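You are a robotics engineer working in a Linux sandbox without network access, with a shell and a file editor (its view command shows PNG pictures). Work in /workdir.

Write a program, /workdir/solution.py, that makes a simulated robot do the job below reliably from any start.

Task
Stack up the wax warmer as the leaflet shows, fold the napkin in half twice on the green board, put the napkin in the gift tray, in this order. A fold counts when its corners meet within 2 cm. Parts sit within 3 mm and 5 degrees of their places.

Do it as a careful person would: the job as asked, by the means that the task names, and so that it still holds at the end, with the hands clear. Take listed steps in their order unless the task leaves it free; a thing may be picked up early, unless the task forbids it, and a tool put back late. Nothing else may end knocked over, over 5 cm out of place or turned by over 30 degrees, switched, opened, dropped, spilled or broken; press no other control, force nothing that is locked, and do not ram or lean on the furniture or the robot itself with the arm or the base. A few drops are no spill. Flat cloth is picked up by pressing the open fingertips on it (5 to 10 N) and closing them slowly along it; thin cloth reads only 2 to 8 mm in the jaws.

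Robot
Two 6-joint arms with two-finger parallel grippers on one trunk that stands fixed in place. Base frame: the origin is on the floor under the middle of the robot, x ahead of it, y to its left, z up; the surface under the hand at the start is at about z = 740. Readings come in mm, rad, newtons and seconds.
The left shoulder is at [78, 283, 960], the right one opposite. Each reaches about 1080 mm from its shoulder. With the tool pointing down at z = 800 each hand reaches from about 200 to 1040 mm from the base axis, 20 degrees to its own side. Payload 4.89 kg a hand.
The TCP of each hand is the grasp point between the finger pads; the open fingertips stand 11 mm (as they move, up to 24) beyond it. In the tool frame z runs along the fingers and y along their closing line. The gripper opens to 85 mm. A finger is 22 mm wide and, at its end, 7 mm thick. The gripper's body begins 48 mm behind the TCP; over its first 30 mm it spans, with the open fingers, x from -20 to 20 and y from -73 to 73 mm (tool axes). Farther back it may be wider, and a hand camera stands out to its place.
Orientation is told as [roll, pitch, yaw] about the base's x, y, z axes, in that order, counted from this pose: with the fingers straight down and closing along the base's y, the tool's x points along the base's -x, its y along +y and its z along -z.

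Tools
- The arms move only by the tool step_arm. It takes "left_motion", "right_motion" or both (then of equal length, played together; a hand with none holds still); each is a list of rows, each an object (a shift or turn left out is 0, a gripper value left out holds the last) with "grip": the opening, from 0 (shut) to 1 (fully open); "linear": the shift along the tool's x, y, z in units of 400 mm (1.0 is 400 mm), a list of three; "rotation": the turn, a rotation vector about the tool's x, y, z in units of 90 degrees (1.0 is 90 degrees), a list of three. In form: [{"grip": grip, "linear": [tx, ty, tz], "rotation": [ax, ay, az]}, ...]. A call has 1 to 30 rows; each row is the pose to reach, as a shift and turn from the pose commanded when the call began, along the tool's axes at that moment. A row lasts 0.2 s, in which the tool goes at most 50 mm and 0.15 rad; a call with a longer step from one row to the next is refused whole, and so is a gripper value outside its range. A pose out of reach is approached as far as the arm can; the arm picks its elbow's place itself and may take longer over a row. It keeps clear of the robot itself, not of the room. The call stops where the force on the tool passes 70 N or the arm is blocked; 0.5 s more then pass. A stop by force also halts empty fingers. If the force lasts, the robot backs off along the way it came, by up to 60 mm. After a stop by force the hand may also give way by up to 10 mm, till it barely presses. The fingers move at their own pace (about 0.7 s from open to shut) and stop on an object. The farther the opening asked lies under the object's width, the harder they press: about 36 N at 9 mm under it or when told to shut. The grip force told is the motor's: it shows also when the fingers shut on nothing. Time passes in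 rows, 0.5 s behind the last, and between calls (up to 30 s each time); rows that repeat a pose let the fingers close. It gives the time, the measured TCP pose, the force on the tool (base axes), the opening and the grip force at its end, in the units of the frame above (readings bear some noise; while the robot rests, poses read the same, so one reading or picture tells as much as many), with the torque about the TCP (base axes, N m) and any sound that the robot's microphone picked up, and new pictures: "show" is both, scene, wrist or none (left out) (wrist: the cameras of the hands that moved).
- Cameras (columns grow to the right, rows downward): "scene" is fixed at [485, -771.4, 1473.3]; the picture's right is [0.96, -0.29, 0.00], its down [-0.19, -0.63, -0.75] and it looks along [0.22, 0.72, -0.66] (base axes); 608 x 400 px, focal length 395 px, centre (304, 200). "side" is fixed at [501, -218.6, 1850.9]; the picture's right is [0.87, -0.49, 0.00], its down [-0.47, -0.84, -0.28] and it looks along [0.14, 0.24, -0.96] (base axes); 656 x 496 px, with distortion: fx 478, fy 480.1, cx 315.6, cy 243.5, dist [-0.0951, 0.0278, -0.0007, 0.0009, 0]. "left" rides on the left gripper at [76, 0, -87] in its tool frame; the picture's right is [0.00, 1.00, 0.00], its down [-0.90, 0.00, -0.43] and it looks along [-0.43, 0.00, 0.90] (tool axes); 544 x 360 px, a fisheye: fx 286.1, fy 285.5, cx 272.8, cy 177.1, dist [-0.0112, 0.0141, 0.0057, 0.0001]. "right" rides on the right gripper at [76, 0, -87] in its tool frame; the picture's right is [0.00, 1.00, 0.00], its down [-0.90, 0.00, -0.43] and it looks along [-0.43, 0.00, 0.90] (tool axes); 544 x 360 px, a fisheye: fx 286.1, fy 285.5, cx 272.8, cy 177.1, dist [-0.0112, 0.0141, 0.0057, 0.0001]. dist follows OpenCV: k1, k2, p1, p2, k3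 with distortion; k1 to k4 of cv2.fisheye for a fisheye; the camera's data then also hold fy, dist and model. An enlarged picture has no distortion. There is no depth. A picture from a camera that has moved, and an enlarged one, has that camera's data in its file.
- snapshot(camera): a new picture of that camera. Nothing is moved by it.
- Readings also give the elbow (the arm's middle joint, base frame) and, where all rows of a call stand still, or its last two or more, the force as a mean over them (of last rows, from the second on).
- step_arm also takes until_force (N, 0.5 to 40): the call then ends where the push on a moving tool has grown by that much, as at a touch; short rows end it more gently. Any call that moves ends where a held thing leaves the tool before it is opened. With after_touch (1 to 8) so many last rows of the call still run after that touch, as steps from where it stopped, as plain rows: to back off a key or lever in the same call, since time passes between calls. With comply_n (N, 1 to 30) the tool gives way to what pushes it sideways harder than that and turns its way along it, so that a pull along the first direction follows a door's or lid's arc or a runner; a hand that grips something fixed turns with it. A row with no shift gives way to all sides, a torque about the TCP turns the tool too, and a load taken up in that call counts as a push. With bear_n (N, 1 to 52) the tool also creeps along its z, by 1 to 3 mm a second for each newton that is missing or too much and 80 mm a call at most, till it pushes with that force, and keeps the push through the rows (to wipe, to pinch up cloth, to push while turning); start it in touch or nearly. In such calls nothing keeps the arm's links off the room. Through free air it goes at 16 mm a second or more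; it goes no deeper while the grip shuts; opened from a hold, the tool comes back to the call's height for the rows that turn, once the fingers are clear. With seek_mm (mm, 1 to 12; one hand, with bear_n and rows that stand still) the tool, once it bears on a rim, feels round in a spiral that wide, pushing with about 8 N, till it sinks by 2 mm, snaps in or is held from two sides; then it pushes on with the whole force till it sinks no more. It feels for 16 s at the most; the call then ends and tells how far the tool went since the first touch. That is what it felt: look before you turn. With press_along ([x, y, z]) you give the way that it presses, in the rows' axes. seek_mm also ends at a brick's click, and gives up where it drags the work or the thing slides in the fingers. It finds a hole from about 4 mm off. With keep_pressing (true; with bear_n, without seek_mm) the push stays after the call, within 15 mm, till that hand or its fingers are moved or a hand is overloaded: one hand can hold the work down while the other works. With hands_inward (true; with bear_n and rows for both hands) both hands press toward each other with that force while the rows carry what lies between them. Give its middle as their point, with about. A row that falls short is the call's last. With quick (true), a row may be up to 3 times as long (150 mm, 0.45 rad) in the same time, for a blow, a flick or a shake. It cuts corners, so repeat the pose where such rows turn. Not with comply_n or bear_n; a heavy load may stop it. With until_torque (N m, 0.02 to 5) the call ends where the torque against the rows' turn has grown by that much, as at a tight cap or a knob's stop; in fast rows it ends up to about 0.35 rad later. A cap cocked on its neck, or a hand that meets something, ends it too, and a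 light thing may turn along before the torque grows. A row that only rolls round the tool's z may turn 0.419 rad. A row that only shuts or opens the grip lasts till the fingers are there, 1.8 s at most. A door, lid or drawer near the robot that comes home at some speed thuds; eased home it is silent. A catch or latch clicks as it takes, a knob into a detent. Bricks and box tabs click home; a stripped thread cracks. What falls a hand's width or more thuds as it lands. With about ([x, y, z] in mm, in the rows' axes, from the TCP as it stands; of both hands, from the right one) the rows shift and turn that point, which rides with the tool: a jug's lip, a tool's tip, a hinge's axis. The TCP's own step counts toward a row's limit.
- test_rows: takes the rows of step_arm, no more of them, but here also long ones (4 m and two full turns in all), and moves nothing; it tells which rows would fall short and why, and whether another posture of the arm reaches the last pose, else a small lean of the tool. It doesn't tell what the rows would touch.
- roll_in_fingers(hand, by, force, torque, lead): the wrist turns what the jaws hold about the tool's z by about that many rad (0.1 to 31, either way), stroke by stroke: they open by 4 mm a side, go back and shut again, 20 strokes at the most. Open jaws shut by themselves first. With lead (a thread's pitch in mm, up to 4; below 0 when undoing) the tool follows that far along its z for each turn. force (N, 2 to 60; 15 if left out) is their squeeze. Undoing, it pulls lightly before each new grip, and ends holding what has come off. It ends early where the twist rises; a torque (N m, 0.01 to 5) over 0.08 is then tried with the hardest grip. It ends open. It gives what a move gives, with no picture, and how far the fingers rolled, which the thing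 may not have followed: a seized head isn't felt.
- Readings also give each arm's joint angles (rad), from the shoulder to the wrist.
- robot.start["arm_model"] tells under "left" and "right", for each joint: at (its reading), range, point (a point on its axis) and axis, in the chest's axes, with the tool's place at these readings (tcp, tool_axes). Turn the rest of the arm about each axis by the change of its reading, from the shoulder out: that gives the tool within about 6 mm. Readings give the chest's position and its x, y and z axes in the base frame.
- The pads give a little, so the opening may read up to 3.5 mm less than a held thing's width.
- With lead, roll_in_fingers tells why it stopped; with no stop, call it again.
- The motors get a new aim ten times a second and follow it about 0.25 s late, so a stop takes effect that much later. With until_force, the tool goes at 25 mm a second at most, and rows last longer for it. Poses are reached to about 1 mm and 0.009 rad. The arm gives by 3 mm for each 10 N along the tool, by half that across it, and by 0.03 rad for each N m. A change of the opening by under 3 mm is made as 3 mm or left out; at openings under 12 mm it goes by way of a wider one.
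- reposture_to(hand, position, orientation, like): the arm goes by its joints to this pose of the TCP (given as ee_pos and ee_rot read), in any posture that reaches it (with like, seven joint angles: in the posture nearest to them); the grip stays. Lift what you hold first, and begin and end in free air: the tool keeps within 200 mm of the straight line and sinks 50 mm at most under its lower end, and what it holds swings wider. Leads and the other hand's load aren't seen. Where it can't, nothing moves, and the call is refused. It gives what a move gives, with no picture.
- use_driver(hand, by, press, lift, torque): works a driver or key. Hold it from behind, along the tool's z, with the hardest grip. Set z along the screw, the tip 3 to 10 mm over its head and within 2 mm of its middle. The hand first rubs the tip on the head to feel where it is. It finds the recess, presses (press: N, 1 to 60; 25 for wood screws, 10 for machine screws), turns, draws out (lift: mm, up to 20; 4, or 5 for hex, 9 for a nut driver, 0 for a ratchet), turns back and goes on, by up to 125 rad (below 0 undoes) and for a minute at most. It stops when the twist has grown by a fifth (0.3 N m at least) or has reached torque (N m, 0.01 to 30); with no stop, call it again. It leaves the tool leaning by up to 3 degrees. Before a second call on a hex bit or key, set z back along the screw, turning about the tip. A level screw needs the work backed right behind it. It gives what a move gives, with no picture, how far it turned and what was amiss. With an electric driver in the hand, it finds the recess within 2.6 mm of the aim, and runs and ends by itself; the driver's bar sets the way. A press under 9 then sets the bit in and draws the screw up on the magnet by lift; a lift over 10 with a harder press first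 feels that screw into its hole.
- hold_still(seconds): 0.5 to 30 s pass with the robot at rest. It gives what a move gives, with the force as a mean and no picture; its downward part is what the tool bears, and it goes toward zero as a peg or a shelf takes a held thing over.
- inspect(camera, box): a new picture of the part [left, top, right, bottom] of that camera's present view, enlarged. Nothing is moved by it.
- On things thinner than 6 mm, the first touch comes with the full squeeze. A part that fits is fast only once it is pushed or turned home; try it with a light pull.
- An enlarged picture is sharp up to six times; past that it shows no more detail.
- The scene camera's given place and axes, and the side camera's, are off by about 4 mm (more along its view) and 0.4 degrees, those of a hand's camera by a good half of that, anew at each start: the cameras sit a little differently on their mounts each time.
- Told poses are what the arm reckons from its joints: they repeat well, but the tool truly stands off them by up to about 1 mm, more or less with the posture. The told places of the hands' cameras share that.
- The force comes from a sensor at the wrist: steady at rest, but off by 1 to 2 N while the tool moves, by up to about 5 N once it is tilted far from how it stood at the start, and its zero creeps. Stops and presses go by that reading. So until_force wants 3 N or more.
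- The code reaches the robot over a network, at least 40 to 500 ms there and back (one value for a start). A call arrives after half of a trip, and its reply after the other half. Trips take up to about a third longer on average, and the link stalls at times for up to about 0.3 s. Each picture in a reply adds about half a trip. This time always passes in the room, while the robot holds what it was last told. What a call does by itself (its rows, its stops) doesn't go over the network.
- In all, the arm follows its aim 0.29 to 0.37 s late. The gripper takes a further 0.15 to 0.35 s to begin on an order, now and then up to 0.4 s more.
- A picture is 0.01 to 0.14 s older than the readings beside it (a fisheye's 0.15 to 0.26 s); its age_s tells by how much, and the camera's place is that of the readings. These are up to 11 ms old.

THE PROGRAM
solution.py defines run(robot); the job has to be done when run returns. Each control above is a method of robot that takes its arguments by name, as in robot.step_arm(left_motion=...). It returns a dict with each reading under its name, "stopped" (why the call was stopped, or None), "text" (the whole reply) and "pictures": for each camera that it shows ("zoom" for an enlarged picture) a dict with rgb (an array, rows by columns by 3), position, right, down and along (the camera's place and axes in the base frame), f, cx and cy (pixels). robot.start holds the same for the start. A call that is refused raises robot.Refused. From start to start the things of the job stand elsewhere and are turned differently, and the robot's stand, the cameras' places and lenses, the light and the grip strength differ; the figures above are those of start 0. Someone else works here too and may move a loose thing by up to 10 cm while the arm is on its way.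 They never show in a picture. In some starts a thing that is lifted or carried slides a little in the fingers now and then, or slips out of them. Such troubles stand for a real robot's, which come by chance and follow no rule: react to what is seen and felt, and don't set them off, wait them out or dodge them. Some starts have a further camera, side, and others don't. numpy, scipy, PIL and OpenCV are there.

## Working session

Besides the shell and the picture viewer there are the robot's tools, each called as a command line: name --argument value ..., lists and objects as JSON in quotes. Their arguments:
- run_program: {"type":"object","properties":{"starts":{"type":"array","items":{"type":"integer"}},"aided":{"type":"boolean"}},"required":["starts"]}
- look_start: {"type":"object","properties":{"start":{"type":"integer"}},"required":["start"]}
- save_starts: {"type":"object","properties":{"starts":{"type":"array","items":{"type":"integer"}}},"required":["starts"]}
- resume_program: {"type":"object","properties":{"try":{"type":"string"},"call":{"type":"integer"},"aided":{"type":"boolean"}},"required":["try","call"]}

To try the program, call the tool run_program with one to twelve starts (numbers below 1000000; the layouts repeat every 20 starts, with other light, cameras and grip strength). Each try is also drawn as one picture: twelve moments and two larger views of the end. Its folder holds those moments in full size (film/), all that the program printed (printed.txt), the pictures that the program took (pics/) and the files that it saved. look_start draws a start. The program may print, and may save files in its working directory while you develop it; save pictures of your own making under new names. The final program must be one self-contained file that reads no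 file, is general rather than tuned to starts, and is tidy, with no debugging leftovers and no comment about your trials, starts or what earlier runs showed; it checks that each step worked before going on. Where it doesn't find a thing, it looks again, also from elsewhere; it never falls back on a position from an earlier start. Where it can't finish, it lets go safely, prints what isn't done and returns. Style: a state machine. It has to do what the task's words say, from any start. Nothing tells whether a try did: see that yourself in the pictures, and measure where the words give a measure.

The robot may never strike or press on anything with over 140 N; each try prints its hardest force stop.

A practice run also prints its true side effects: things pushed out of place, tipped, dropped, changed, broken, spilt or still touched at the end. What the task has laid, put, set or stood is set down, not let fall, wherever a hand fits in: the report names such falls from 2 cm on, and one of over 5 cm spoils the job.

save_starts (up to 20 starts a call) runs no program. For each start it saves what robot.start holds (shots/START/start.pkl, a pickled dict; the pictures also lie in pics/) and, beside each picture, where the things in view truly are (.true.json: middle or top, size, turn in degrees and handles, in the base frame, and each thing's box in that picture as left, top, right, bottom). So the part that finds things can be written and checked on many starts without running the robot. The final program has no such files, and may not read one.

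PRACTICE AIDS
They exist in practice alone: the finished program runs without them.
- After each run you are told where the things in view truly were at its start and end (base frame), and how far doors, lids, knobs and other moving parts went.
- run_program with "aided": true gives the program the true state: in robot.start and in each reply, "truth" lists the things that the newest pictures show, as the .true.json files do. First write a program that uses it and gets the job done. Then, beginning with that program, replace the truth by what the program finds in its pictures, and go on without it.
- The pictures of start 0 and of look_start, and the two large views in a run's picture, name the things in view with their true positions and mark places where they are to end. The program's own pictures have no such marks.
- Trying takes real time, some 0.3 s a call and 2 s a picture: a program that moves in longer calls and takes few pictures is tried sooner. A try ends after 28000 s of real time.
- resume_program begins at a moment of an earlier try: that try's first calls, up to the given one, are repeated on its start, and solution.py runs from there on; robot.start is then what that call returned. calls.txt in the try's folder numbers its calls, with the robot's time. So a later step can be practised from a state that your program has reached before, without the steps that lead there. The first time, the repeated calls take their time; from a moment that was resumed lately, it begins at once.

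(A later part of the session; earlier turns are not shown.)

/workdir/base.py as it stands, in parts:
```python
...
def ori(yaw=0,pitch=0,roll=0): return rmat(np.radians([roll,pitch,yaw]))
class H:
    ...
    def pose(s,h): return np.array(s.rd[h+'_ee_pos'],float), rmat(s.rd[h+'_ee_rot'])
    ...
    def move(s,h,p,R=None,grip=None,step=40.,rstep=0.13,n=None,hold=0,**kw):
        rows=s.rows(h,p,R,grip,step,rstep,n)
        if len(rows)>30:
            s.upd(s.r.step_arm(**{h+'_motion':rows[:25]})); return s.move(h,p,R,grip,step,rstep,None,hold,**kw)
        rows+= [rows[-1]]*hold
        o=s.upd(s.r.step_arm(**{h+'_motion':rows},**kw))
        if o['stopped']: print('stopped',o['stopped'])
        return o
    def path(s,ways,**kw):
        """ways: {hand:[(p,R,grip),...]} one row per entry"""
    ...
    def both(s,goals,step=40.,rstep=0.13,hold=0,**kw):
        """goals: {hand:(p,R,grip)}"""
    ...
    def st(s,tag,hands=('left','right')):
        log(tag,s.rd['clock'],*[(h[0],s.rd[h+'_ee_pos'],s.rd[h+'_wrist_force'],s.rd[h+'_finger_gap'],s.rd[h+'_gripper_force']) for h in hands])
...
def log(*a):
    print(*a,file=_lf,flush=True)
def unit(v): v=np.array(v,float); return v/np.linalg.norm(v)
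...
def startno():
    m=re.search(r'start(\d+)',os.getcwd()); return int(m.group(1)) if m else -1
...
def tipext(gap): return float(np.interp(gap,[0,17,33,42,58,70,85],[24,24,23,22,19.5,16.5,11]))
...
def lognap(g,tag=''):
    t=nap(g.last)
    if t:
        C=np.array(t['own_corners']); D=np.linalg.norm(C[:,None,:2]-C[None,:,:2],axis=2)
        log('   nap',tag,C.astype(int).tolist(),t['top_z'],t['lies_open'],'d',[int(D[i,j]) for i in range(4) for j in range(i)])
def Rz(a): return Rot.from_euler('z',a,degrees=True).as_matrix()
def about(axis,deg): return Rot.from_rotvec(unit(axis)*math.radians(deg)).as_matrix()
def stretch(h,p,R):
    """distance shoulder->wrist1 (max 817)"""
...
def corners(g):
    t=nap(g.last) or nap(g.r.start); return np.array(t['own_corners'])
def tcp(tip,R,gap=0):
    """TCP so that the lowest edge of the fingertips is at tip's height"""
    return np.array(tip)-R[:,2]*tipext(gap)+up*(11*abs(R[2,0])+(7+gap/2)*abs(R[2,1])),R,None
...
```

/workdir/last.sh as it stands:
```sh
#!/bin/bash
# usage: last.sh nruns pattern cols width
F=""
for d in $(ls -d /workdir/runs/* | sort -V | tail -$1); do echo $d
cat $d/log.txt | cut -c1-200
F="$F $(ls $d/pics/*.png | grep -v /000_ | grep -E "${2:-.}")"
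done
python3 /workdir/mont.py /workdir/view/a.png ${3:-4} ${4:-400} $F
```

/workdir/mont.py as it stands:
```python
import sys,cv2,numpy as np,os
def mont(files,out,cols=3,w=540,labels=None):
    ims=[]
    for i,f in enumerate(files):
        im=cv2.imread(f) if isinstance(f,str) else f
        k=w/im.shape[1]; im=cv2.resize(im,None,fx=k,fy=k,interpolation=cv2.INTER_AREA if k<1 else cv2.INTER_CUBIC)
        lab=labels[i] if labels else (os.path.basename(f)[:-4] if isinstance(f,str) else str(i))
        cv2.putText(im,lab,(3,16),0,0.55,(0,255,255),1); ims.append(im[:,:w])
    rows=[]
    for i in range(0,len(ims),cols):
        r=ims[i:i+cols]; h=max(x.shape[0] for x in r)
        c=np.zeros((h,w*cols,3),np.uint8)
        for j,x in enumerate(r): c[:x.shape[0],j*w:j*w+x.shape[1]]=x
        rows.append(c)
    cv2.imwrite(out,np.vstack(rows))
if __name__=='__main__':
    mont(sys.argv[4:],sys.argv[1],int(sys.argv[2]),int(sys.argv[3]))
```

resume_program --try "runs/010_start2" --call 25 --aided true

```text
start 2: the program ran to its end; ended at 116 s after 17 calls; force stops 0; side effects: none; picture: runs/011_start2/film.png
truly, at the start (base frame, mm): warmer foot middle [743.0, 181.0, 750.0], turned 16.0 degrees; tealight cup middle [598.0, 156.0, 749.0], turned 165.0 degrees; tealight middle [848.0, 404.0, 756.0], turned -18.0 degrees; warmer sleeve middle [710.0, 287.0, 775.0], turned -91.0 degrees; copper collar middle [896.0, 222.0, 749.0], turned 101.0 degrees; melting dish middle [928.0, 312.0, 750.0], turned 38.0 degrees; wax tart middle [628.0, 260.0, 748.0], turned 148.0 degrees; pierced dome middle [624.0, 411.0, 760.0], turned 13.0 degrees; napkin middle [749.0, -82.0, 744.0], its own corners [[588.0, 46.0, 745.0], [619.0, -233.0,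 745.0], [902.0, -206.0, 745.0], [870.0, 74.0, 745.0]], 100% lying open; green board top [760.0, -70.0, 744.0], turned -90.0 degrees; gift tray top [684.0, -377.0, 745.0], turned -92.0 degrees; gift tray middle [684.0, -377.0, 751.0], turned -92.0 degrees
truly, at the end (base frame, mm): warmer foot middle [743.0, 181.0, 750.0], turned 16.0 degrees; tealight cup middle [598.0, 156.0, 749.0], turned 165.0 degrees; tealight middle [848.0, 404.0, 756.0], turned -18.0 degrees; warmer sleeve middle [710.0, 287.0, 775.0], turned -91.0 degrees; copper collar middle [896.0, 222.0, 749.0], turned 101.0 degrees; melting dish middle [928.0, 312.0, 750.0], turned 38.0 degrees; wax tart middle [628.0, 260.0, 748.0], turned 148.0 degrees; pierced dome middle [624.0, 411.0, 760.0], turned 13.0 degrees; napkin middle [683.0, -381.0, 751.0], its own corners [[751.0, -308.0, 746.0], [746.0, -316.0, 746.0], [751.0, -325.0, 746.0], [756.0, -320.0, 748.0]], 26% lying open; green board top [760.0, -70.0, 744.0], turned -90.0 degrees; gift tray top [684.0, -377.0, 745.0], turned -92.0 degrees; gift tray middle [684.0, -377.0, 751.0], turned -92.0 degrees
```

resume_program --try "runs/010_start2" --call 25 --aided true

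```text
start 2: the program ran to its end; ended at 112 s after 18 calls; force stops 0; side effects: none; picture: runs/012_start2/film.png
truly, at the start (base frame, mm): warmer foot middle [743.0, 181.0, 750.0], turned 16.0 degrees; tealight cup middle [598.0, 156.0, 749.0], turned 165.0 degrees; tealight middle [848.0, 404.0, 756.0], turned -18.0 degrees; warmer sleeve middle [710.0, 287.0, 775.0], turned -91.0 degrees; copper collar middle [896.0, 222.0, 749.0], turned 101.0 degrees; melting dish middle [928.0, 312.0, 750.0], turned 38.0 degrees; wax tart middle [628.0, 260.0, 748.0], turned 148.0 degrees; pierced dome middle [624.0, 411.0, 760.0], turned 13.0 degrees; napkin middle [749.0, -82.0, 744.0], its own corners [[588.0, 46.0, 745.0], [619.0, -233.0, 745.0], [902.0, -206.0, 745.0], [870.0, 74.0, 745.0]], 100% lying open; green board top [760.0, -70.0, 744.0], turned -90.0 degrees; gift tray top [684.0, -377.0, 745.0], turned -92.0 degrees; gift tray middle [684.0, -377.0, 751.0], turned -92.0 degrees
truly, at the end (base frame, mm): warmer foot middle [743.0, 181.0, 750.0], turned 16.0 degrees; tealight cup middle [598.0, 156.0, 749.0], turned 165.0 degrees; tealight middle [848.0, 404.0, 756.0], turned -18.0 degrees; warmer sleeve middle [710.0, 287.0, 775.0], turned -91.0 degrees; copper collar middle [896.0, 222.0, 749.0], turned 101.0 degrees; melting dish middle [928.0, 312.0, 750.0], turned 38.0 degrees; wax tart middle [628.0, 260.0, 748.0], turned 148.0 degrees; pierced dome middle [624.0, 411.0, 760.0], turned 13.0 degrees; napkin middle [680.0, -387.0, 748.0], its own corners [[750.0, -314.0, 748.0], [738.0, -315.0, 746.0], [745.0, -322.0, 746.0], [754.0, -327.0, 747.0]], 27% lying open; green board top [760.0, -70.0, 744.0], turned -90.0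 degrees; gift tray top [684.0, -377.0, 745.0], turned -92.0 degrees; gift tray middle [684.0, -377.0, 751.0], turned -92.0 degrees
```

resume_program --try "runs/010_start2" --call 25 --aided true

```text
start 2: the program ran to its end; ended at 120 s after 17 calls; force stops 0; side effects: none; picture: runs/013_start2/film.png
truly, at the start (base frame, mm): warmer foot middle [743.0, 181.0, 750.0], turned 16.0 degrees; tealight cup middle [598.0, 156.0, 749.0], turned 165.0 degrees; tealight middle [848.0, 404.0, 756.0], turned -18.0 degrees; warmer sleeve middle [710.0, 287.0, 775.0], turned -91.0 degrees; copper collar middle [896.0, 222.0, 749.0], turned 101.0 degrees; melting dish middle [928.0, 312.0, 750.0], turned 38.0 degrees; wax tart middle [628.0, 260.0, 748.0], turned 148.0 degrees; pierced dome middle [624.0, 411.0, 760.0], turned 13.0 degrees; napkin middle [749.0, -82.0, 744.0], its own corners [[588.0, 46.0, 745.0], [619.0, -233.0, 745.0], [902.0, -206.0, 745.0], [870.0, 74.0, 745.0]], 100% lying open; green board top [760.0, -70.0, 744.0], turned -90.0 degrees; gift tray top [684.0, -377.0, 745.0], turned -92.0 degrees; gift tray middle [684.0, -377.0, 751.0], turned -92.0 degrees
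truly, at the end (base frame, mm): warmer foot middle [743.0, 181.0, 750.0], turned 16.0 degrees; tealight cup middle [598.0, 156.0, 749.0], turned 165.0 degrees; tealight middle [848.0, 404.0, 756.0], turned -18.0 degrees; warmer sleeve middle [710.0, 287.0, 775.0], turned -91.0 degrees; copper collar middle [896.0, 222.0, 749.0], turned 101.0 degrees; melting dish middle [928.0, 312.0, 750.0], turned 38.0 degrees; wax tart middle [628.0, 260.0, 748.0], turned 148.0 degrees; pierced dome middle [624.0, 411.0, 760.0], turned 13.0 degrees; napkin middle [684.0, -396.0, 757.0], its own corners [[703.0, -318.0, 746.0], [702.0, -317.0, 745.0], [727.0, -396.0, 748.0], [738.0, -335.0, 746.0]], 22% lying open; green board top [760.0, -70.0, 744.0], turned -90.0 degrees; gift tray top [684.0, -377.0, 745.0], turned -92.0 degrees; gift tray middle [684.0, -377.0, 751.0], turned -92.0 degrees
```

```bash
cd /workdir; ./last.sh 3 "zoom|right|left" 5 380; ls $(ls -d runs/* | tail -1)/pics
```

```text
/workdir/runs/011_start2
{'at': [710, -180], 'yaw': 0, 'op': 45, 'H': 150}
above 79.8 ('r', [709.9, -179.9, 794.7], [0.1, 0.2, 0.1], 45.1, 0.1)
bear 81.7 ('r', [709.6, -179.9, 776.2], [0.9, 0.6, -0.3], 45.1, 0.1)
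shut 90.7 ('r', [711.1, -179.8, 769.9], [-0.2, -2.1, 8.6], 4.0, 7.9)
   nap  [[779, -57, 745], [763, -62, 745], [771, -74, 745], [782, -68, 745]] 774.0 0.24 d [16, 18, 14, 11, 19, 12]
   nap hang [[773, -179, 763], [769, -183, 767], [773, -183, 768], [770, -177, 774]] 907.0 0.08 d [5, 4, 4, 3, 6, 6]
laid 109.0 ('r', [684.1, -432.2, 784.1], [-0.8, -0.2, 0.0], 2.9, 4.4)
   nap  [[751, -308, 747], [746, -316, 747], [751, -325, 746], [756, -320, 749]] 780.0 0.24 d [9, 17, 10, 13, 10, 7]
   nap open [[751, -308, 746], [746, -316, 746], [751, -325, 746], [756, -320, 748]] 780.0 0.26 d [9, 17, 10, 13, 10, 7]
   nap free [[751, -308, 746], [746, -316, 746], [751, -325, 746], [756, -320, 748]] 780.0 0.26 d [9, 17, 10, 13, 10, 7]
   nap  [[751, -308, 746], [746, -316, 746], [751, -325, 746], [756, -320, 748]] 780.0 0.26 d [9, 17, 10, 13, 10, 7]
/workdir/runs/012_start2
{'at': [710, -180], 'yaw': 0, 'op': 45, 'H': 60}
above 79.8 ('r', [710.0, -179.7, 795.8], [0.3, 0.3, 0.0], 45.1, 0.1)
bear 81.7 ('r', [709.6, -179.8, 777.6], [0.5, 0.0, -0.4], 45.1, 0.1)
shut 90.7 ('r', [711.1, -179.8, 770.0], [1.3, -1.5, 7.6], 4.0, 5.0)
   nap  [[778, -55, 745], [761, -61, 745], [770, -72, 745], [780, -66, 746]] 773.0 0.24 d [18, 18, 14, 11, 19, 11]
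   nap hang [[778, -79, 745], [761, -81, 745], [769, -94, 745], [780, -91, 746]] 821.0 0.22 d [17, 17, 15, 12, 21, 11]
   nap  [[765, -287, 751], [753, -286, 753], [758, -292, 747], [764, -300, 748]] 824.0 0.21 d [12, 8, 7, 13, 17, 10]
   nap open [[750, -314, 748], [738, -315, 746], [745, -322, 746], [754, -327, 747]] 768.0 0.27 d [12, 9, 9, 13, 20, 10]
   nap free [[750, -314, 748], [738, -315, 746], [745, -322, 746], [754, -327, 747]] 768.0 0.27 d [12, 9, 9, 13, 20, 10]
   nap  [[750, -314, 748], [738, -315, 746], [745, -322, 746], [754, -327, 747]] 768.0 0.27 d [12, 9, 9, 13, 20, 10]
/workdir/runs/013_start2
{'at': [710, -172], 'yaw': 90, 'op': 45, 'H': 150}
above 81.8 ('r', [710.3, -172.0, 795.0], [0.8, 0.4, -0.1], 45.1, 0.1)
bear 83.8 ('r', [710.5, -172.0, 777.4], [-0.1, 0.4, -0.1], 45.1, 0.1)
shut 93.3 ('r', [710.4, -171.4, 771.6], [-0.4, 1.2, 6.5], 6.4, 17.3)
   nap  [[778, -62, 745], [762, -60, 745], [771, -71, 745], [777, -63, 746]] 786.0 0.22 d [16, 11, 14, 1, 15, 10]
   nap hang [[737, -135, 784], [731, -175, 752], [730, -219, 765], [758, -118, 811]] 906.0 0.14 d [40, 84, 44, 27, 63, 104]
laid 111.8 ('r', [683.7, -431.2, 783.7], [-0.1, -0.1, 0.2], 2.4, 42.6)
   nap  [[702, -320, 746], [701, -319, 745], [726, -397, 752], [736, -342, 748]] 779.0 0.2 d [1, 80, 81, 40, 41, 55]
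   nap open [[703, -318, 746], [702, -317, 745], [727, -396, 748], [738, -335, 746]] 785.0 0.22 d [1, 81, 82, 38, 40, 61]
   nap free [[703, -318, 746], [702, -317, 745], [727, -396, 748], [738, -335, 746]] 785.0 0.22 d [1, 81, 82, 38, 40, 61]
   nap  [[703, -318, 746], [702, -317, 745], [727, -396, 748], [738, -335, 746]] 785.0 0.22 d [1, 81, 82, 38, 40, 61]
037_left.json
037_left.png
037_right.json
037_right.png
043_right.json
043_right.png
048_left.json
048_left.png
049_scene.json
049_scene.png
050_zoom.json
050_zoom.png
058_right.json
058_right.png
```

View /workdir/view/a.png

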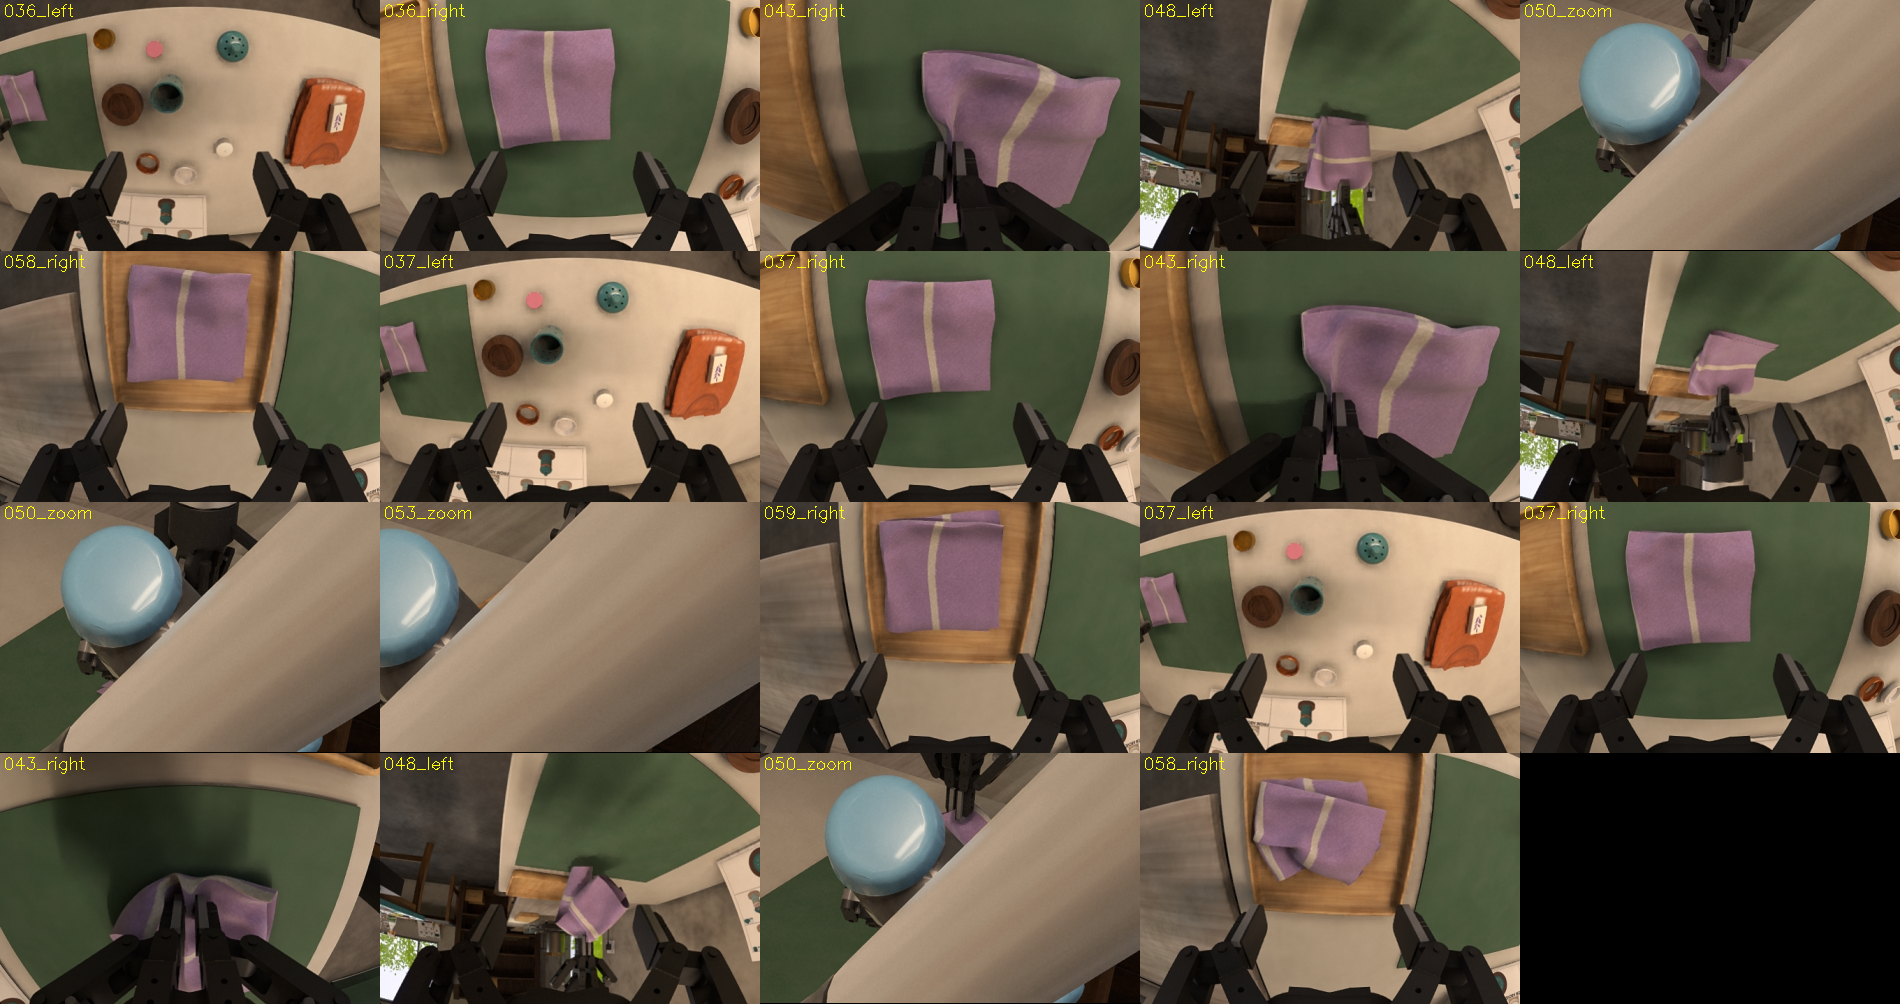

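```bash
cd /workdir; cat > cloth.py <<'E'
ZB=745.; SG={'left':1,'right':-1}
def thing(g,name):
    for src in (g.last,g.r.start):
        for t in src.get('truth',[]):
            if t['name']==name and ('top' in t or name not in('gift tray','green board')): return t
def ends(g,H): return {h:g.pose(h) for h in H}
def press(g,hands,F):
    f0={h:g.rd[h+'_wrist_force'][2] for h in hands}
    dz={h:7. for h in hands}
    for i in range(7):
        g.path({h:[(g.pose(h)[0]-up*dz[h]*k/3,g.pose(h)[1],None) for k in (1,2,3,3,3)] for h in hands})
        f={h:g.rd[h+'_wrist_force'][2]-f0[h] for h in hands}
        if all(abs(f[h]-F)<1.5 for h in hands): break
        dz={h:(2.5 if f[h]<1.5 else (F-f[h])*.35) for h in hands}
    log('press',i,f)
def pinch(g,G,Rs,op=40,F=7,z=ZB,shift=None,**kw):
    G={h:np.array([G[h][0],G[h][1],z]) for h in G}
    g.both({h:tcp(G[h]+up*45,Rs[h])[:2]+(op/85,) for h in G})
    g.both({h:tcp(G[h]+up*6,Rs[h]) for h in G},hold=2); g.st('above',G)
    press(g,G,F); g.st('bear',G)
    gaps=list(np.arange(op-4,11,-4))+[6,0,0,0]
    Q=ends(g,G); sh=np.zeros(3) if shift is None else shift
    g.path({h:[(Q[h][0]-Q[h][1][:,2]*(tipext(x)-tipext(op))+sh*(1-x/op),Q[h][1],x/85) for x in gaps] for h in G},**kw); g.st('shut',G); lognap(g)
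    return {h:G[h]+sh for h in G}
def tension(g,a,b,most=10):
    d=unit((g.pose(a)[0]-g.pose(b)[0])*[1,1,0]); tot=0
    F=lambda: (np.array(g.rd[b+'_wrist_force'])-g.rd[a+'_wrist_force'])@d/2
    f0=F()
    while tot<most:
        g.path({h:[(g.pose(h)[0]+d*s,g.pose(h)[1],None)]*3 for h,s in((a,1),(b,-1))}); tot+=2
        if F()-f0>1.5: break
    log('tension',tot,round(f0,1),round(F(),1)); lognap(g)
    return d*tot/2
def lay(g,S,Rs,dv,Hh,L,a1=0,zb=ZB,zend=7,n=24):
    ax=np.cross(up,dv); W={}
    g.both({h:tcp(np.array([*S[h][:2],zb+Hh]),about(ax,a1)@Rs[h]) for h in S},step=10,rstep=.06,hold=4); lognap(g,'prelay')
    for h in S:
        W[h]=[]
        for t in np.linspace(0,1,n+1)[1:]:
            q=S[h]+dv*np.interp(t,[0,.3,1],[0,.3*L,L]); q[2]=zb+np.interp(t,[0,.3,1],[Hh,Hh*.72,zend])
            W[h].append(tcp(q,about(ax,a1)@Rs[h]))
    g.path(W); g.st('laid',S); lognap(g)
def release(g,hands,op=34):
    Q=ends(g,hands)
    g.path({h:[(Q[h][0]+up*(2+op/8*abs(Q[h][1][2,1]))*min(i,4),Q[h][1],op/85*min(i,4)/4) for i in range(1,7)] for h in hands})
    g.both({h:(g.pose(h)[0]+up*50,Q[h][1],None) for h in hands},step=12); lognap(g,'free')
def frame(C):
    far=sorted(C[np.argsort(C[:,0])[2:]],key=lambda c:-c[1]); near=sorted(C[np.argsort(C[:,0])[:2]],key=lambda c:-c[1])
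    ex=unit((far[0]+far[1]-near[0]-near[1])*[1,1,0]); ey=np.cross(up,ex)
    return (far[0]+far[1])/2,(near[0]+near[1])/2,ex,ey,math.degrees(math.atan2(ex[1],ex[0]))
def fold1(g,B,P,ins=15):
    f,n,ex,ey,yaw=frame(corners(g))
    fh,nh=('left','right') if f[1]>0 else ('right','left'); s=SG[fh]
    G={fh:f-ex*ins,nh:n+ex*ins}; Hh=145; w=np.linalg.norm(G[fh]-G[nh])/2
    c=np.array([B[0]-15,B[1]-25-s*65,ZB]); S={fh:c+[w,0,0],nh:c-[w,0,0]}
    for t in range(0,30,4):
        if max(stretch(fh,*tcp(q,ori(y,-t))[:2]) for q,y in((G[fh]+up*Hh,yaw),(S[fh]+up*Hh,0)))<803: break
    tl={fh:-t,nh:-t-P['n1']}; log('tilt',t,fh)
    Rs={h:ori(yaw,tl[h]) for h in G}
    g.both({h:tcp(G[h]+up*130+ey*SG[h]*(150 if h==nh else 0),Rs[h]) for h in G})
    G=pinch(g,G,Rs)
    g.both({h:tcp(G[h]+up*Hh,Rs[h]) for h in G},step=12); lognap(g,'hang')
    Rs={h:ori(0,tl[h]) for h in G}
    lay(g,S,Rs,np.array([0,s*1.,0]),Hh,150)
    release(g,G)
    g.both({h:tcp(S[h]+up*130+np.array([0,s*150+(SG[h]*200 if h==nh else 0),0]),Rs[h]) for h in G})
    return s
def fold2(g,B,P,s):
    C=corners(g); f,n,ex,ey,yaw=frame(C); m=(f+n)/2+ex*P['bias']
    fh,sh=('right','left') if s>0 else ('left','right')
    G={fh:m+ey*s*P['fi'],sh:m+ey*s*(138-P['ni'])}
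    Rs={'left':about(ex,-P['t'])@ori(yaw-90),'right':about(ex,P['t'])@ori(yaw+90)}
    g.both({h:tcp(m+up*180+ey*(s*70+SG[h]*200),Rs[h]) for h in G})
    g.both({h:tcp(G[h]+up*110,Rs[h])[:2]+(P['op']/85,) for h in G})
    G=pinch(g,G,Rs,op=P['op'],F=P['F'],z=ZB+2,show='wrist'); Hh=147
    g.both({h:tcp(G[h]+up*Hh,Rs[h]) for h in G},step=12); lognap(g,'hang')
    d=tension(g,'left','right')
    S={h:G[h]+ex*55+d*SG[h] for h in G}
    lay(g,S,Rs,-ex,Hh,150,zend=10,a1=P['a2'])
    release(g,G)
    q=(S['left']+S['right'])/2-ex*150
    g.both({h:tcp(q+up*170+ey*SG[h]*170,Rs[h]) for h in G})
    g.both({'left':(m+[-100,400,300],ori(0),1),'right':(m+[0,s*70,130],ori(0),1)},show='wrist'); lognap(g)
    return q,ex,yaw
def carry(g,Tr,tyaw,q,ex,yaw,P):
    C=corners(g); q=q+ex*((C.mean(0)-q)@ex-138)
    Rs={'right':ori(yaw+90)}
    G=pinch(g,{'right':q+ex*P['cin']},Rs,op=P['cop'],z=ZB+6,shift=ex*P['csh']*P['cop']/2); q=G['right']; q[2]=ZB; Hh=150
    g.move('right',tcp(q+up*(Hh+20),Rs['right'])[0],step=12); lognap(g,'hang')
    dv=Rz(tyaw)@np.array([1.,0,0]); S=Tr+dv*70; Rs={'right':ori(tyaw+90)}
    g.move('right',*tcp(S+up*(Hh+20),Rs['right']),step=15)
    lay(g,{'right':S},Rs,-dv,Hh-5,135,zend=12,a1=P['a3'])
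    release(g,['right'])
    g.move('right',Tr+[0,0,200],Rs['right'])
    g.move('right',Tr+[30,0,140],ori(0),grip=1,show='wrist'); lognap(g,'END')
E
cat > solution.py <<'E'
exec(open('/workdir/base.py').read()); exec(open('/workdir/cloth.py').read())
def run(robot):
    g=H(robot); v=startno()//20
    P=dict(n1=0,fi=22,ni=22,t=15,op=40,F=7,bias=0,a2=[0,30][v%2],cin=10,cop=45,csh=[0,1][v%2],a3=[30,0][v%2]); log(P)
    B=np.array(thing(g,'green board')['top']); T=thing(g,'gift tray')
    s=fold1(g,B,P); q,ex,yaw=fold2(g,B,P,s); carry(g,np.array(T['top']),T['yaw']+90,q,ex,yaw,P)
E
cat > lg.sh <<'E'
#!/bin/bash
for d in $(ls -d /workdir/runs/* | sort -V | tail -$1); do echo "== $d"; grep -E "${2:-.}" $d/log.txt | cut -c1-170; done
E
chmod +x lg.sh
```

```text
(no output)
```

run_program --starts '[18,21,10,33]' --aided true

```text
start 18: the program ran to its end; ended at 130 s after 50 calls; force stops 0; side effects: none; picture: runs/014_start18/film.png
truly, at the start (base frame, mm): warmer foot middle [787.0, 152.0, 750.0], turned -175.0 degrees; tealight cup middle [673.0, 221.0, 749.0], turned -147.0 degrees; tealight middle [641.0, 112.0, 756.0], turned -147.0 degrees; warmer sleeve middle [771.0, 295.0, 775.0], turned -40.0 degrees; copper collar middle [903.0, 151.0, 749.0], turned 38.0 degrees; melting dish middle [876.0, 260.0, 750.0], turned -8.0 degrees; wax tart middle [644.0, 378.0, 748.0], turned 50.0 degrees; pierced dome middle [782.0, 400.0, 760.0], turned -101.0 degrees; napkin middle [784.0, -141.0, 744.0], its own corners [[636.0, 3.0, 745.0], [640.0, -279.0, 745.0], [923.0, -280.0, 745.0], [920.0, 1.0, 745.0]], 100% lying open; green board top [760.0, -120.0, 744.0], turned -90.0 degrees; gift tray top [781.0, -430.0, 745.0], turned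 -95.0 degrees; gift tray middle [781.0, -430.0, 751.0], turned -95.0 degrees; wax tablet middle [755.0, 620.0, 789.0], turned -82.0 degrees
truly, at the end (base frame, mm): warmer foot middle [787.0, 152.0, 750.0], turned -175.0 degrees; tealight cup middle [673.0, 221.0, 749.0], turned -147.0 degrees; tealight middle [641.0, 112.0, 756.0], turned -147.0 degrees; warmer sleeve middle [771.0, 295.0, 775.0], turned -40.0 degrees; copper collar middle [903.0, 151.0, 749.0], turned 38.0 degrees; melting dish middle [876.0, 260.0, 750.0], turned -8.0 degrees; wax tart middle [644.0, 378.0, 748.0], turned 50.0 degrees; pierced dome middle [782.0, 400.0, 760.0], turned -101.0 degrees; napkin middle [790.0, -440.0, 757.0], its own corners [[839.0, -364.0, 746.0], [760.0, -507.0, 747.0], [819.0, -400.0, 746.0], [859.0, -381.0, 746.0]], 28% lying open; green board top [760.0, -120.0, 744.0], turned -90.0 degrees; gift tray top [781.0, -430.0, 745.0], turned -95.0 degrees; gift tray middle [781.0, -430.0, 751.0], turned -95.0 degrees; wax tablet middle [755.0, 620.0, 789.0], turned -82.0 degrees

start 21: the program ran to its end; ended at 131 s after 47 calls; force stops 0; side effects: none; picture: runs/014_start21/film.png
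truly, at the start (base frame, mm): warmer foot middle [736.0, 329.0, 750.0], turned 72.0 degrees; tealight cup middle [767.0, 620.0, 749.0], turned 41.0 degrees; tealight middle [591.0, 537.0, 756.0], turned -24.0 degrees; warmer sleeve middle [611.0, 356.0, 775.0], turned 21.0 degrees; copper collar middle [894.0, 340.0, 749.0], turned 63.0 degrees; melting dish middle [899.0, 557.0, 750.0], turned 68.0 degrees; wax tart middle [640.0, 441.0, 748.0], turned -170.0 degrees; pierced dome middle [812.0, 477.0, 760.0], turned 91.0 degrees; napkin middle [730.0, 75.0, 744.0], its own corners [[581.0, 217.0, 745.0], [587.0, -64.0, 745.0], [871.0, -62.0, 745.0], [864.0, 219.0, 745.0]], 100% lying open; green board top [710.0, 80.0, 744.0], turned -90.0 degrees; gift tray top [674.0, -235.0, 745.0], turned -93.0 degrees; gift tray middle [674.0, -235.0, 751.0], turned -93.0 degrees
truly, at the end (base frame, mm): warmer foot middle [736.0, 329.0, 750.0], turned 72.0 degrees; tealight cup middle [767.0, 620.0, 749.0], turned 41.0 degrees; tealight middle [591.0, 537.0, 756.0], turned -24.0 degrees; warmer sleeve middle [611.0, 356.0, 775.0], turned 21.0 degrees; copper collar middle [894.0, 340.0, 749.0], turned 63.0 degrees; melting dish middle [899.0, 557.0, 750.0], turned 68.0 degrees; wax tart middle [640.0, 441.0, 748.0], turned -170.0 degrees; pierced dome middle [812.0, 477.0, 760.0], turned 91.0 degrees; napkin middle [645.0, -227.0, 750.0], its own corners [[711.0, -300.0, 746.0], [704.0, -290.0, 746.0], [721.0, -291.0, 746.0], [718.0, -276.0, 747.0]], 28% lying open; green board top [710.0, 80.0, 744.0], turned -90.0 degrees; gift tray top [674.0, -235.0, 745.0], turned -93.0 degrees; gift tray middle [674.0, -235.0, 751.0], turned -93.0 degrees

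start 10: the program ran to its end; ended at 132 s after 49 calls; force stops 0; side effects: none; picture: runs/014_start10/film.png
truly, at the start (base frame, mm): warmer foot middle [633.0, 242.0, 750.0], turned 112.0 degrees; tealight cup middle [524.0, 439.0, 749.0], turned -129.0 degrees; tealight middle [470.0, 275.0, 756.0], turned 38.0 degrees; warmer sleeve middle [775.0, 291.0, 775.0], turned -74.0 degrees; copper collar middle [683.0, 357.0, 749.0], turned -85.0 degrees; melting dish middle [802.0, 190.0, 750.0], turned 80.0 degrees; wax tart middle [647.0, 528.0, 748.0], turned 32.0 degrees; pierced dome middle [782.0, 395.0, 760.0], turned -149.0 degrees; napkin middle [598.0, -9.0, 744.0], its own corners [[453.0, 138.0, 745.0], [451.0, -144.0, 745.0], [735.0, -151.0, 745.0], [736.0, 131.0, 745.0]], 100% lying open; green board top [610.0, -20.0, 744.0], turned -90.0 degrees; gift tray top [586.0, -322.0, 745.0], turned -87.0 degrees; wax tablet middle [605.0, 720.0, 789.0], turned -82.0 degrees; gift tray middle [586.0, -322.0, 751.0], turned -87.0 degrees; folded class t-shirt middle [652.0, 727.0, 771.0], turned -89.0 degrees; folded class t-shirt middle [644.0, 719.0, 750.0], turned -91.0 degrees
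truly, at the end (base frame, mm): warmer foot middle [633.0, 242.0, 750.0], turned 112.0 degrees; tealight cup middle [524.0, 439.0, 749.0], turned -129.0 degrees; tealight middle [470.0, 275.0, 756.0], turned 38.0 degrees; warmer sleeve middle [775.0, 291.0, 775.0], turned -74.0 degrees; copper collar middle [683.0, 357.0, 749.0], turned -85.0 degrees; melting dish middle [802.0, 190.0, 750.0], turned 80.0 degrees; wax tart middle [647.0, 528.0, 748.0], turned 32.0 degrees; pierced dome middle [782.0, 395.0, 760.0], turned -149.0 degrees; napkin middle [598.0, -322.0, 755.0], its own corners [[615.0, -226.0, 746.0], [570.0, -331.0, 746.0], [629.0, -266.0, 747.0], [634.0, -256.0, 748.0]], 28% lying open; green board top [610.0, -20.0, 744.0], turned -90.0 degrees; gift tray top [586.0, -322.0, 745.0], turned -87.0 degrees; gift tray middle [586.0, -322.0, 751.0], turned -87.0 degrees; wax tablet middle [605.0, 720.0, 789.0], turned -82.0 degrees

start 33: the program ran to its end; ended at 130 s after 48 calls; force stops 0; side effects: none; picture: runs/014_start33/film.png
truly, at the start (base frame, mm): warmer foot middle [763.0, 259.0, 750.0], turned -79.0 degrees; tealight cup middle [645.0, 275.0, 749.0], turned 24.0 degrees; tealight middle [970.0, 331.0, 756.0], turned 123.0 degrees; warmer sleeve middle [681.0, 406.0, 775.0], turned -102.0 degrees; copper collar middle [864.0, 216.0, 749.0], turned -91.0 degrees; melting dish middle [862.0, 313.0, 750.0], turned 92.0 degrees; wax tart middle [861.0, 447.0, 748.0], turned 42.0 degrees; pierced dome middle [955.0, 425.0, 760.0], turned 161.0 degrees; napkin middle [736.0, -41.0, 744.0], its own corners [[593.0, 108.0, 745.0], [587.0, -173.0, 745.0], [870.0, -185.0, 745.0], [876.0, 97.0, 745.0]], 100%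 lying open; green board top [760.0, -20.0, 744.0], turned -90.0 degrees; gift tray top [707.0, -343.0, 745.0], turned -87.0 degrees; gift tray middle [707.0, -343.0, 751.0], turned -87.0 degrees
truly, at the end (base frame, mm): warmer foot middle [763.0, 259.0, 750.0], turned -79.0 degrees; tealight cup middle [645.0, 275.0, 749.0], turned 24.0 degrees; tealight middle [970.0, 331.0, 756.0], turned 123.0 degrees; warmer sleeve middle [681.0, 406.0, 775.0], turned -102.0 degrees; copper collar middle [864.0, 216.0, 749.0], turned -91.0 degrees; melting dish middle [862.0, 313.0, 750.0], turned 92.0 degrees; wax tart middle [861.0, 447.0, 748.0], turned 42.0 degrees; pierced dome middle [955.0, 425.0, 760.0], turned 161.0 degrees; napkin middle [716.0, -345.0, 760.0], its own corners [[738.0, -248.0, 746.0], [711.0, -275.0, 746.0], [796.0, -323.0, 746.0], [735.0, -285.0, 748.0]], 27% lying open; green board top [760.0, -20.0, 744.0], turned -90.0 degrees; gift tray top [707.0, -343.0, 745.0], turned -87.0 degrees; gift tray middle [707.0, -343.0, 751.0], turned -87.0 degrees; wax tablet middle [755.0, 720.0, 789.0], turned -82.0 degrees
```

```bash
cd /workdir; ./last.sh 4 "right" 4 380 >/dev/null; ./lg.sh 4 "shut|hang|free|END|tension|tilt|press|stop"
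```

```text
== /workdir/runs/014_start10
tilt 0 right
press 3 {'right': 7.3999999999999995, 'left': 7.1000000000000005}
shut 22.6 ('r', [720.9, -9.4, 769.3], [-0.4, 0.1, 7.0], 2.0, 38.7) ('l', [467.3, -3.4, 769.0], [-0.3, 1.0, 6.9], 2.0, 39.1)
   nap hang [[450, -1, 758], [455, -3, 761], [736, -9, 762], [733, -9, 760]] 900.0 0.07 d [5, 286, 281, 283, 278, 3]
   nap free [[450, -4, 746], [455, -10, 745], [739, -9, 745], [734, -3, 745]] 758.0 0.52 d [7, 289, 284, 284, 279, 7]
press 3 {'left': 6.8999999999999995, 'right': 7.0}
shut 63.7 ('l', [594.9, -22.1, 771.6], [-1.1, -0.4, 6.5], 2.0, 39.1) ('r', [595.5, -128.9, 771.7], [0.3, 1.1, 6.7], 4.8, 4.6)
   nap hang [[578, -7, 767], [552, -80, 745], [631, -79, 746], [612, -10, 771]] 906.0 0.12 d [77, 89, 79, 34, 92, 71]
tension 4 0.2 3.9
   nap free [[602, -7, 745], [589, -78, 745], [642, -98, 745], [620, -13, 745]] 780.0 0.3 d [72, 99, 56, 18, 72, 87]
press 5 {'right': 7.0}
shut 106.3 ('r', [485.6, -76.6, 769.5], [-0.3, 0.9, 7.1], 2.0, 38.8)
   nap hang [[453, -1, 800], [524, -102, 745], [562, -97, 749], [513, -14, 793]] 925.0 0.12 d [123, 145, 38, 61, 88, 96]
   nap free [[615, -226, 746], [570, -331, 746], [629, -266, 747], [634, -256, 748]] 781.0 0.28 d [114, 42, 87, 35, 98, 11]
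   nap END [[615, -226, 746], [570, -331, 746], [629, -266, 747], [634, -256, 748]] 781.0 0.28 d [114, 42, 87, 35, 98, 11]
== /workdir/runs/014_start18
tilt 4 right
press 3 {'right': 7.1, 'left': 6.2}
shut 17.5 ('r', [905.1, -139.2, 769.9], [-1.6, -0.8, 5.5], 1.9, 32.4) ('l', [651.2, -138.1, 769.2], [0.1, -0.1, 5.7], 1.9, 32.8)
   nap hang [[635, -142, 760], [640, -144, 763], [922, -140, 761], [919, -140, 761]] 901.0 0.08 d [5, 287, 282, 284, 279, 3]
   nap free [[601, -104, 745], [606, -112, 745], [889, -112, 745], [885, -105, 745]] 758.0 0.52 d [9, 288, 283, 284, 279, 8]
press 5 {'left': 6.699999999999999, 'right': 7.800000000000001}
shut 62.2 ('l', [746.2, -124.2, 771.8], [2.1, -1.7, 8.1], 1.9, 32.6) ('r', [745.2, -230.9, 771.3], [-0.9, 1.5, 6.9], 4.9, 4.8)
   nap hang [[734, -84, 804], [724, -147, 747], [758, -140, 745], [747, -108, 769]] 904.0 0.1 d [63, 60, 34, 27, 45, 33]
tension 2 0.7 2.7
   nap free [[706, -78, 745], [769, -164, 745], [777, -146, 745], [776, -111, 745]] 780.0 0.32 d [106, 98, 19, 77, 53, 35]
press 5 {'right': 6.3}
shut 103.6 ('r', [629.4, -176.7, 770.1], [-1.1, -0.2, 6.3], 1.5, 32.7)
   nap hang [[628, -102, 794], [618, -254, 745], [685, -163, 745], [646, -126, 771]] 924.0 0.14 d [152, 83, 113, 30, 131, 53]
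   nap free [[839, -364, 746], [760, -507, 747], [819, -400, 746], [859, -381, 746]] 787.0 0.28 d [163, 41, 122, 26, 160, 44]
   nap END [[839, -364, 746], [760, -507, 747], [819, -400, 746], [859, -381, 746]] 787.0 0.28 d [163, 41, 122, 26, 160, 44]
== /workdir/runs/014_start21
tilt 0 left
press 2 {'left': 6.0, 'right': 6.7}
shut 28.5 ('l', [853.0, 78.4, 770.7], [-0.8, 0.3, 5.5], 2.0, 14.9) ('r', [599.8, 76.3, 768.9], [0.3, -0.2, 5.6], 2.0, 26.2)
   nap hang [[580, 78, 760], [584, 76, 763], [868, 80, 759], [864, 81, 759]] 901.0 0.08 d [4, 288, 284, 284, 280, 4]
   nap free [[551, 18, 745], [555, 17, 746], [839, 14, 745], [835, 16, 745]] 760.0 0.52 d [4, 288, 284, 284, 280, 4]
press 3 {'right': 6.3999999999999995, 'left': 5.8}
shut 66.0 ('r', [696.0, 30.9, 770.9], [1.1, 0.9, 6.0], 2.8, 29.0) ('l', [696.9, 138.5, 772.8], [-0.9, -1.8, 9.3], 3.6, 29.1)
   nap hang [[679, 24, 764], [677, 30, 770], [696, 37, 766], [695, 38, 765]] 911.0 0.1 d [6, 21, 20, 21, 19, 1]
tension 2 0.8 2.6
   nap free [[716, 24, 745], [710, 37, 745], [727, 31, 745], [726, 45, 745]] 793.0 0.26 d [14, 13, 18, 23, 17, 14]
press 5 {'right': 5.8}
shut 106.2 ('r', [614.5, 85.8, 770.6], [-2.5, 0.4, 8.4], 8.0, 9.0)
   nap hang [[619, 22, 790], [616, 33, 794], [627, 28, 795], [624, 45, 791]] 934.0 0.07 d [11, 10, 12, 23, 14, 17]
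   nap free [[711, -300, 746], [704, -290, 746], [721, -291, 746], [718, -276, 747]] 777.0 0.28 d [12, 13, 17, 25, 19, 15]
   nap END [[711, -300, 746], [704, -290, 746], [721, -291, 746], [718, -276, 747]] 777.0 0.28 d [12, 13, 17, 25, 19, 15]
== /workdir/runs/014_start33
tilt 8 right
press 2 {'right': 5.6000000000000005, 'left': 6.3}
shut 22.6 ('r', [854.8, -43.0, 770.2], [-0.6, -0.3, 5.0], 1.6, 40.0) ('l', [601.6, -33.2, 770.5], [-1.1, -0.6, 4.0], 1.6, 39.9)
   nap hang [[588, -27, 760], [593, -38, 763], [875, -48, 762], [871, -48, 761]] 901.0 0.09 d [12, 287, 282, 283, 278, 4]
   nap free [[602, -3, 746], [608, -10, 745], [892, -14, 745], [886, -4, 745]] 759.0 0.52 d [9, 290, 284, 284, 278, 11]
press 3 {'left': 5.8, 'right': 6.8999999999999995}
shut 64.3 ('l', [746.4, -23.9, 772.4], [-1.2, -0.8, 5.8], 4.5, 4.5) ('r', [746.9, -130.4, 771.3], [-0.3, 0.4, 6.5], 5.6, 6.0)
   nap hang [[720, -15, 767], [729, -37, 754], [783, -119, 745], [779, -36, 770]] 908.0 0.13 d [23, 121, 98, 62, 50, 83]
tension 4 0.0 2.1
   nap free [[764, -8, 745], [793, -49, 745], [813, -135, 745], [774, -22, 745]] 776.0 0.33 d [50, 136, 88, 17, 33, 119]
press 5 {'right': 6.2}
shut 106.0 ('r', [679.6, -75.3, 770.1], [-2.2, 0.9, 7.2], 2.4, 7.1)
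   nap hang [[666, 21, 794], [726, -72, 745], [757, -99, 745], [714, -25, 816]] 924.0 0.15 d [110, 150, 41, 66, 48, 85]
   nap free [[738, -248, 746], [711, -275, 746], [796, -323, 746], [735, -285, 748]] 790.0 0.27 d [38, 94, 97, 37, 26, 71]
   nap END [[738, -248, 746], [711, -275, 746], [796, -323, 746], [735, -285, 748]] 790.0 0.27 d [38, 94, 97, 37, 26, 71]
```

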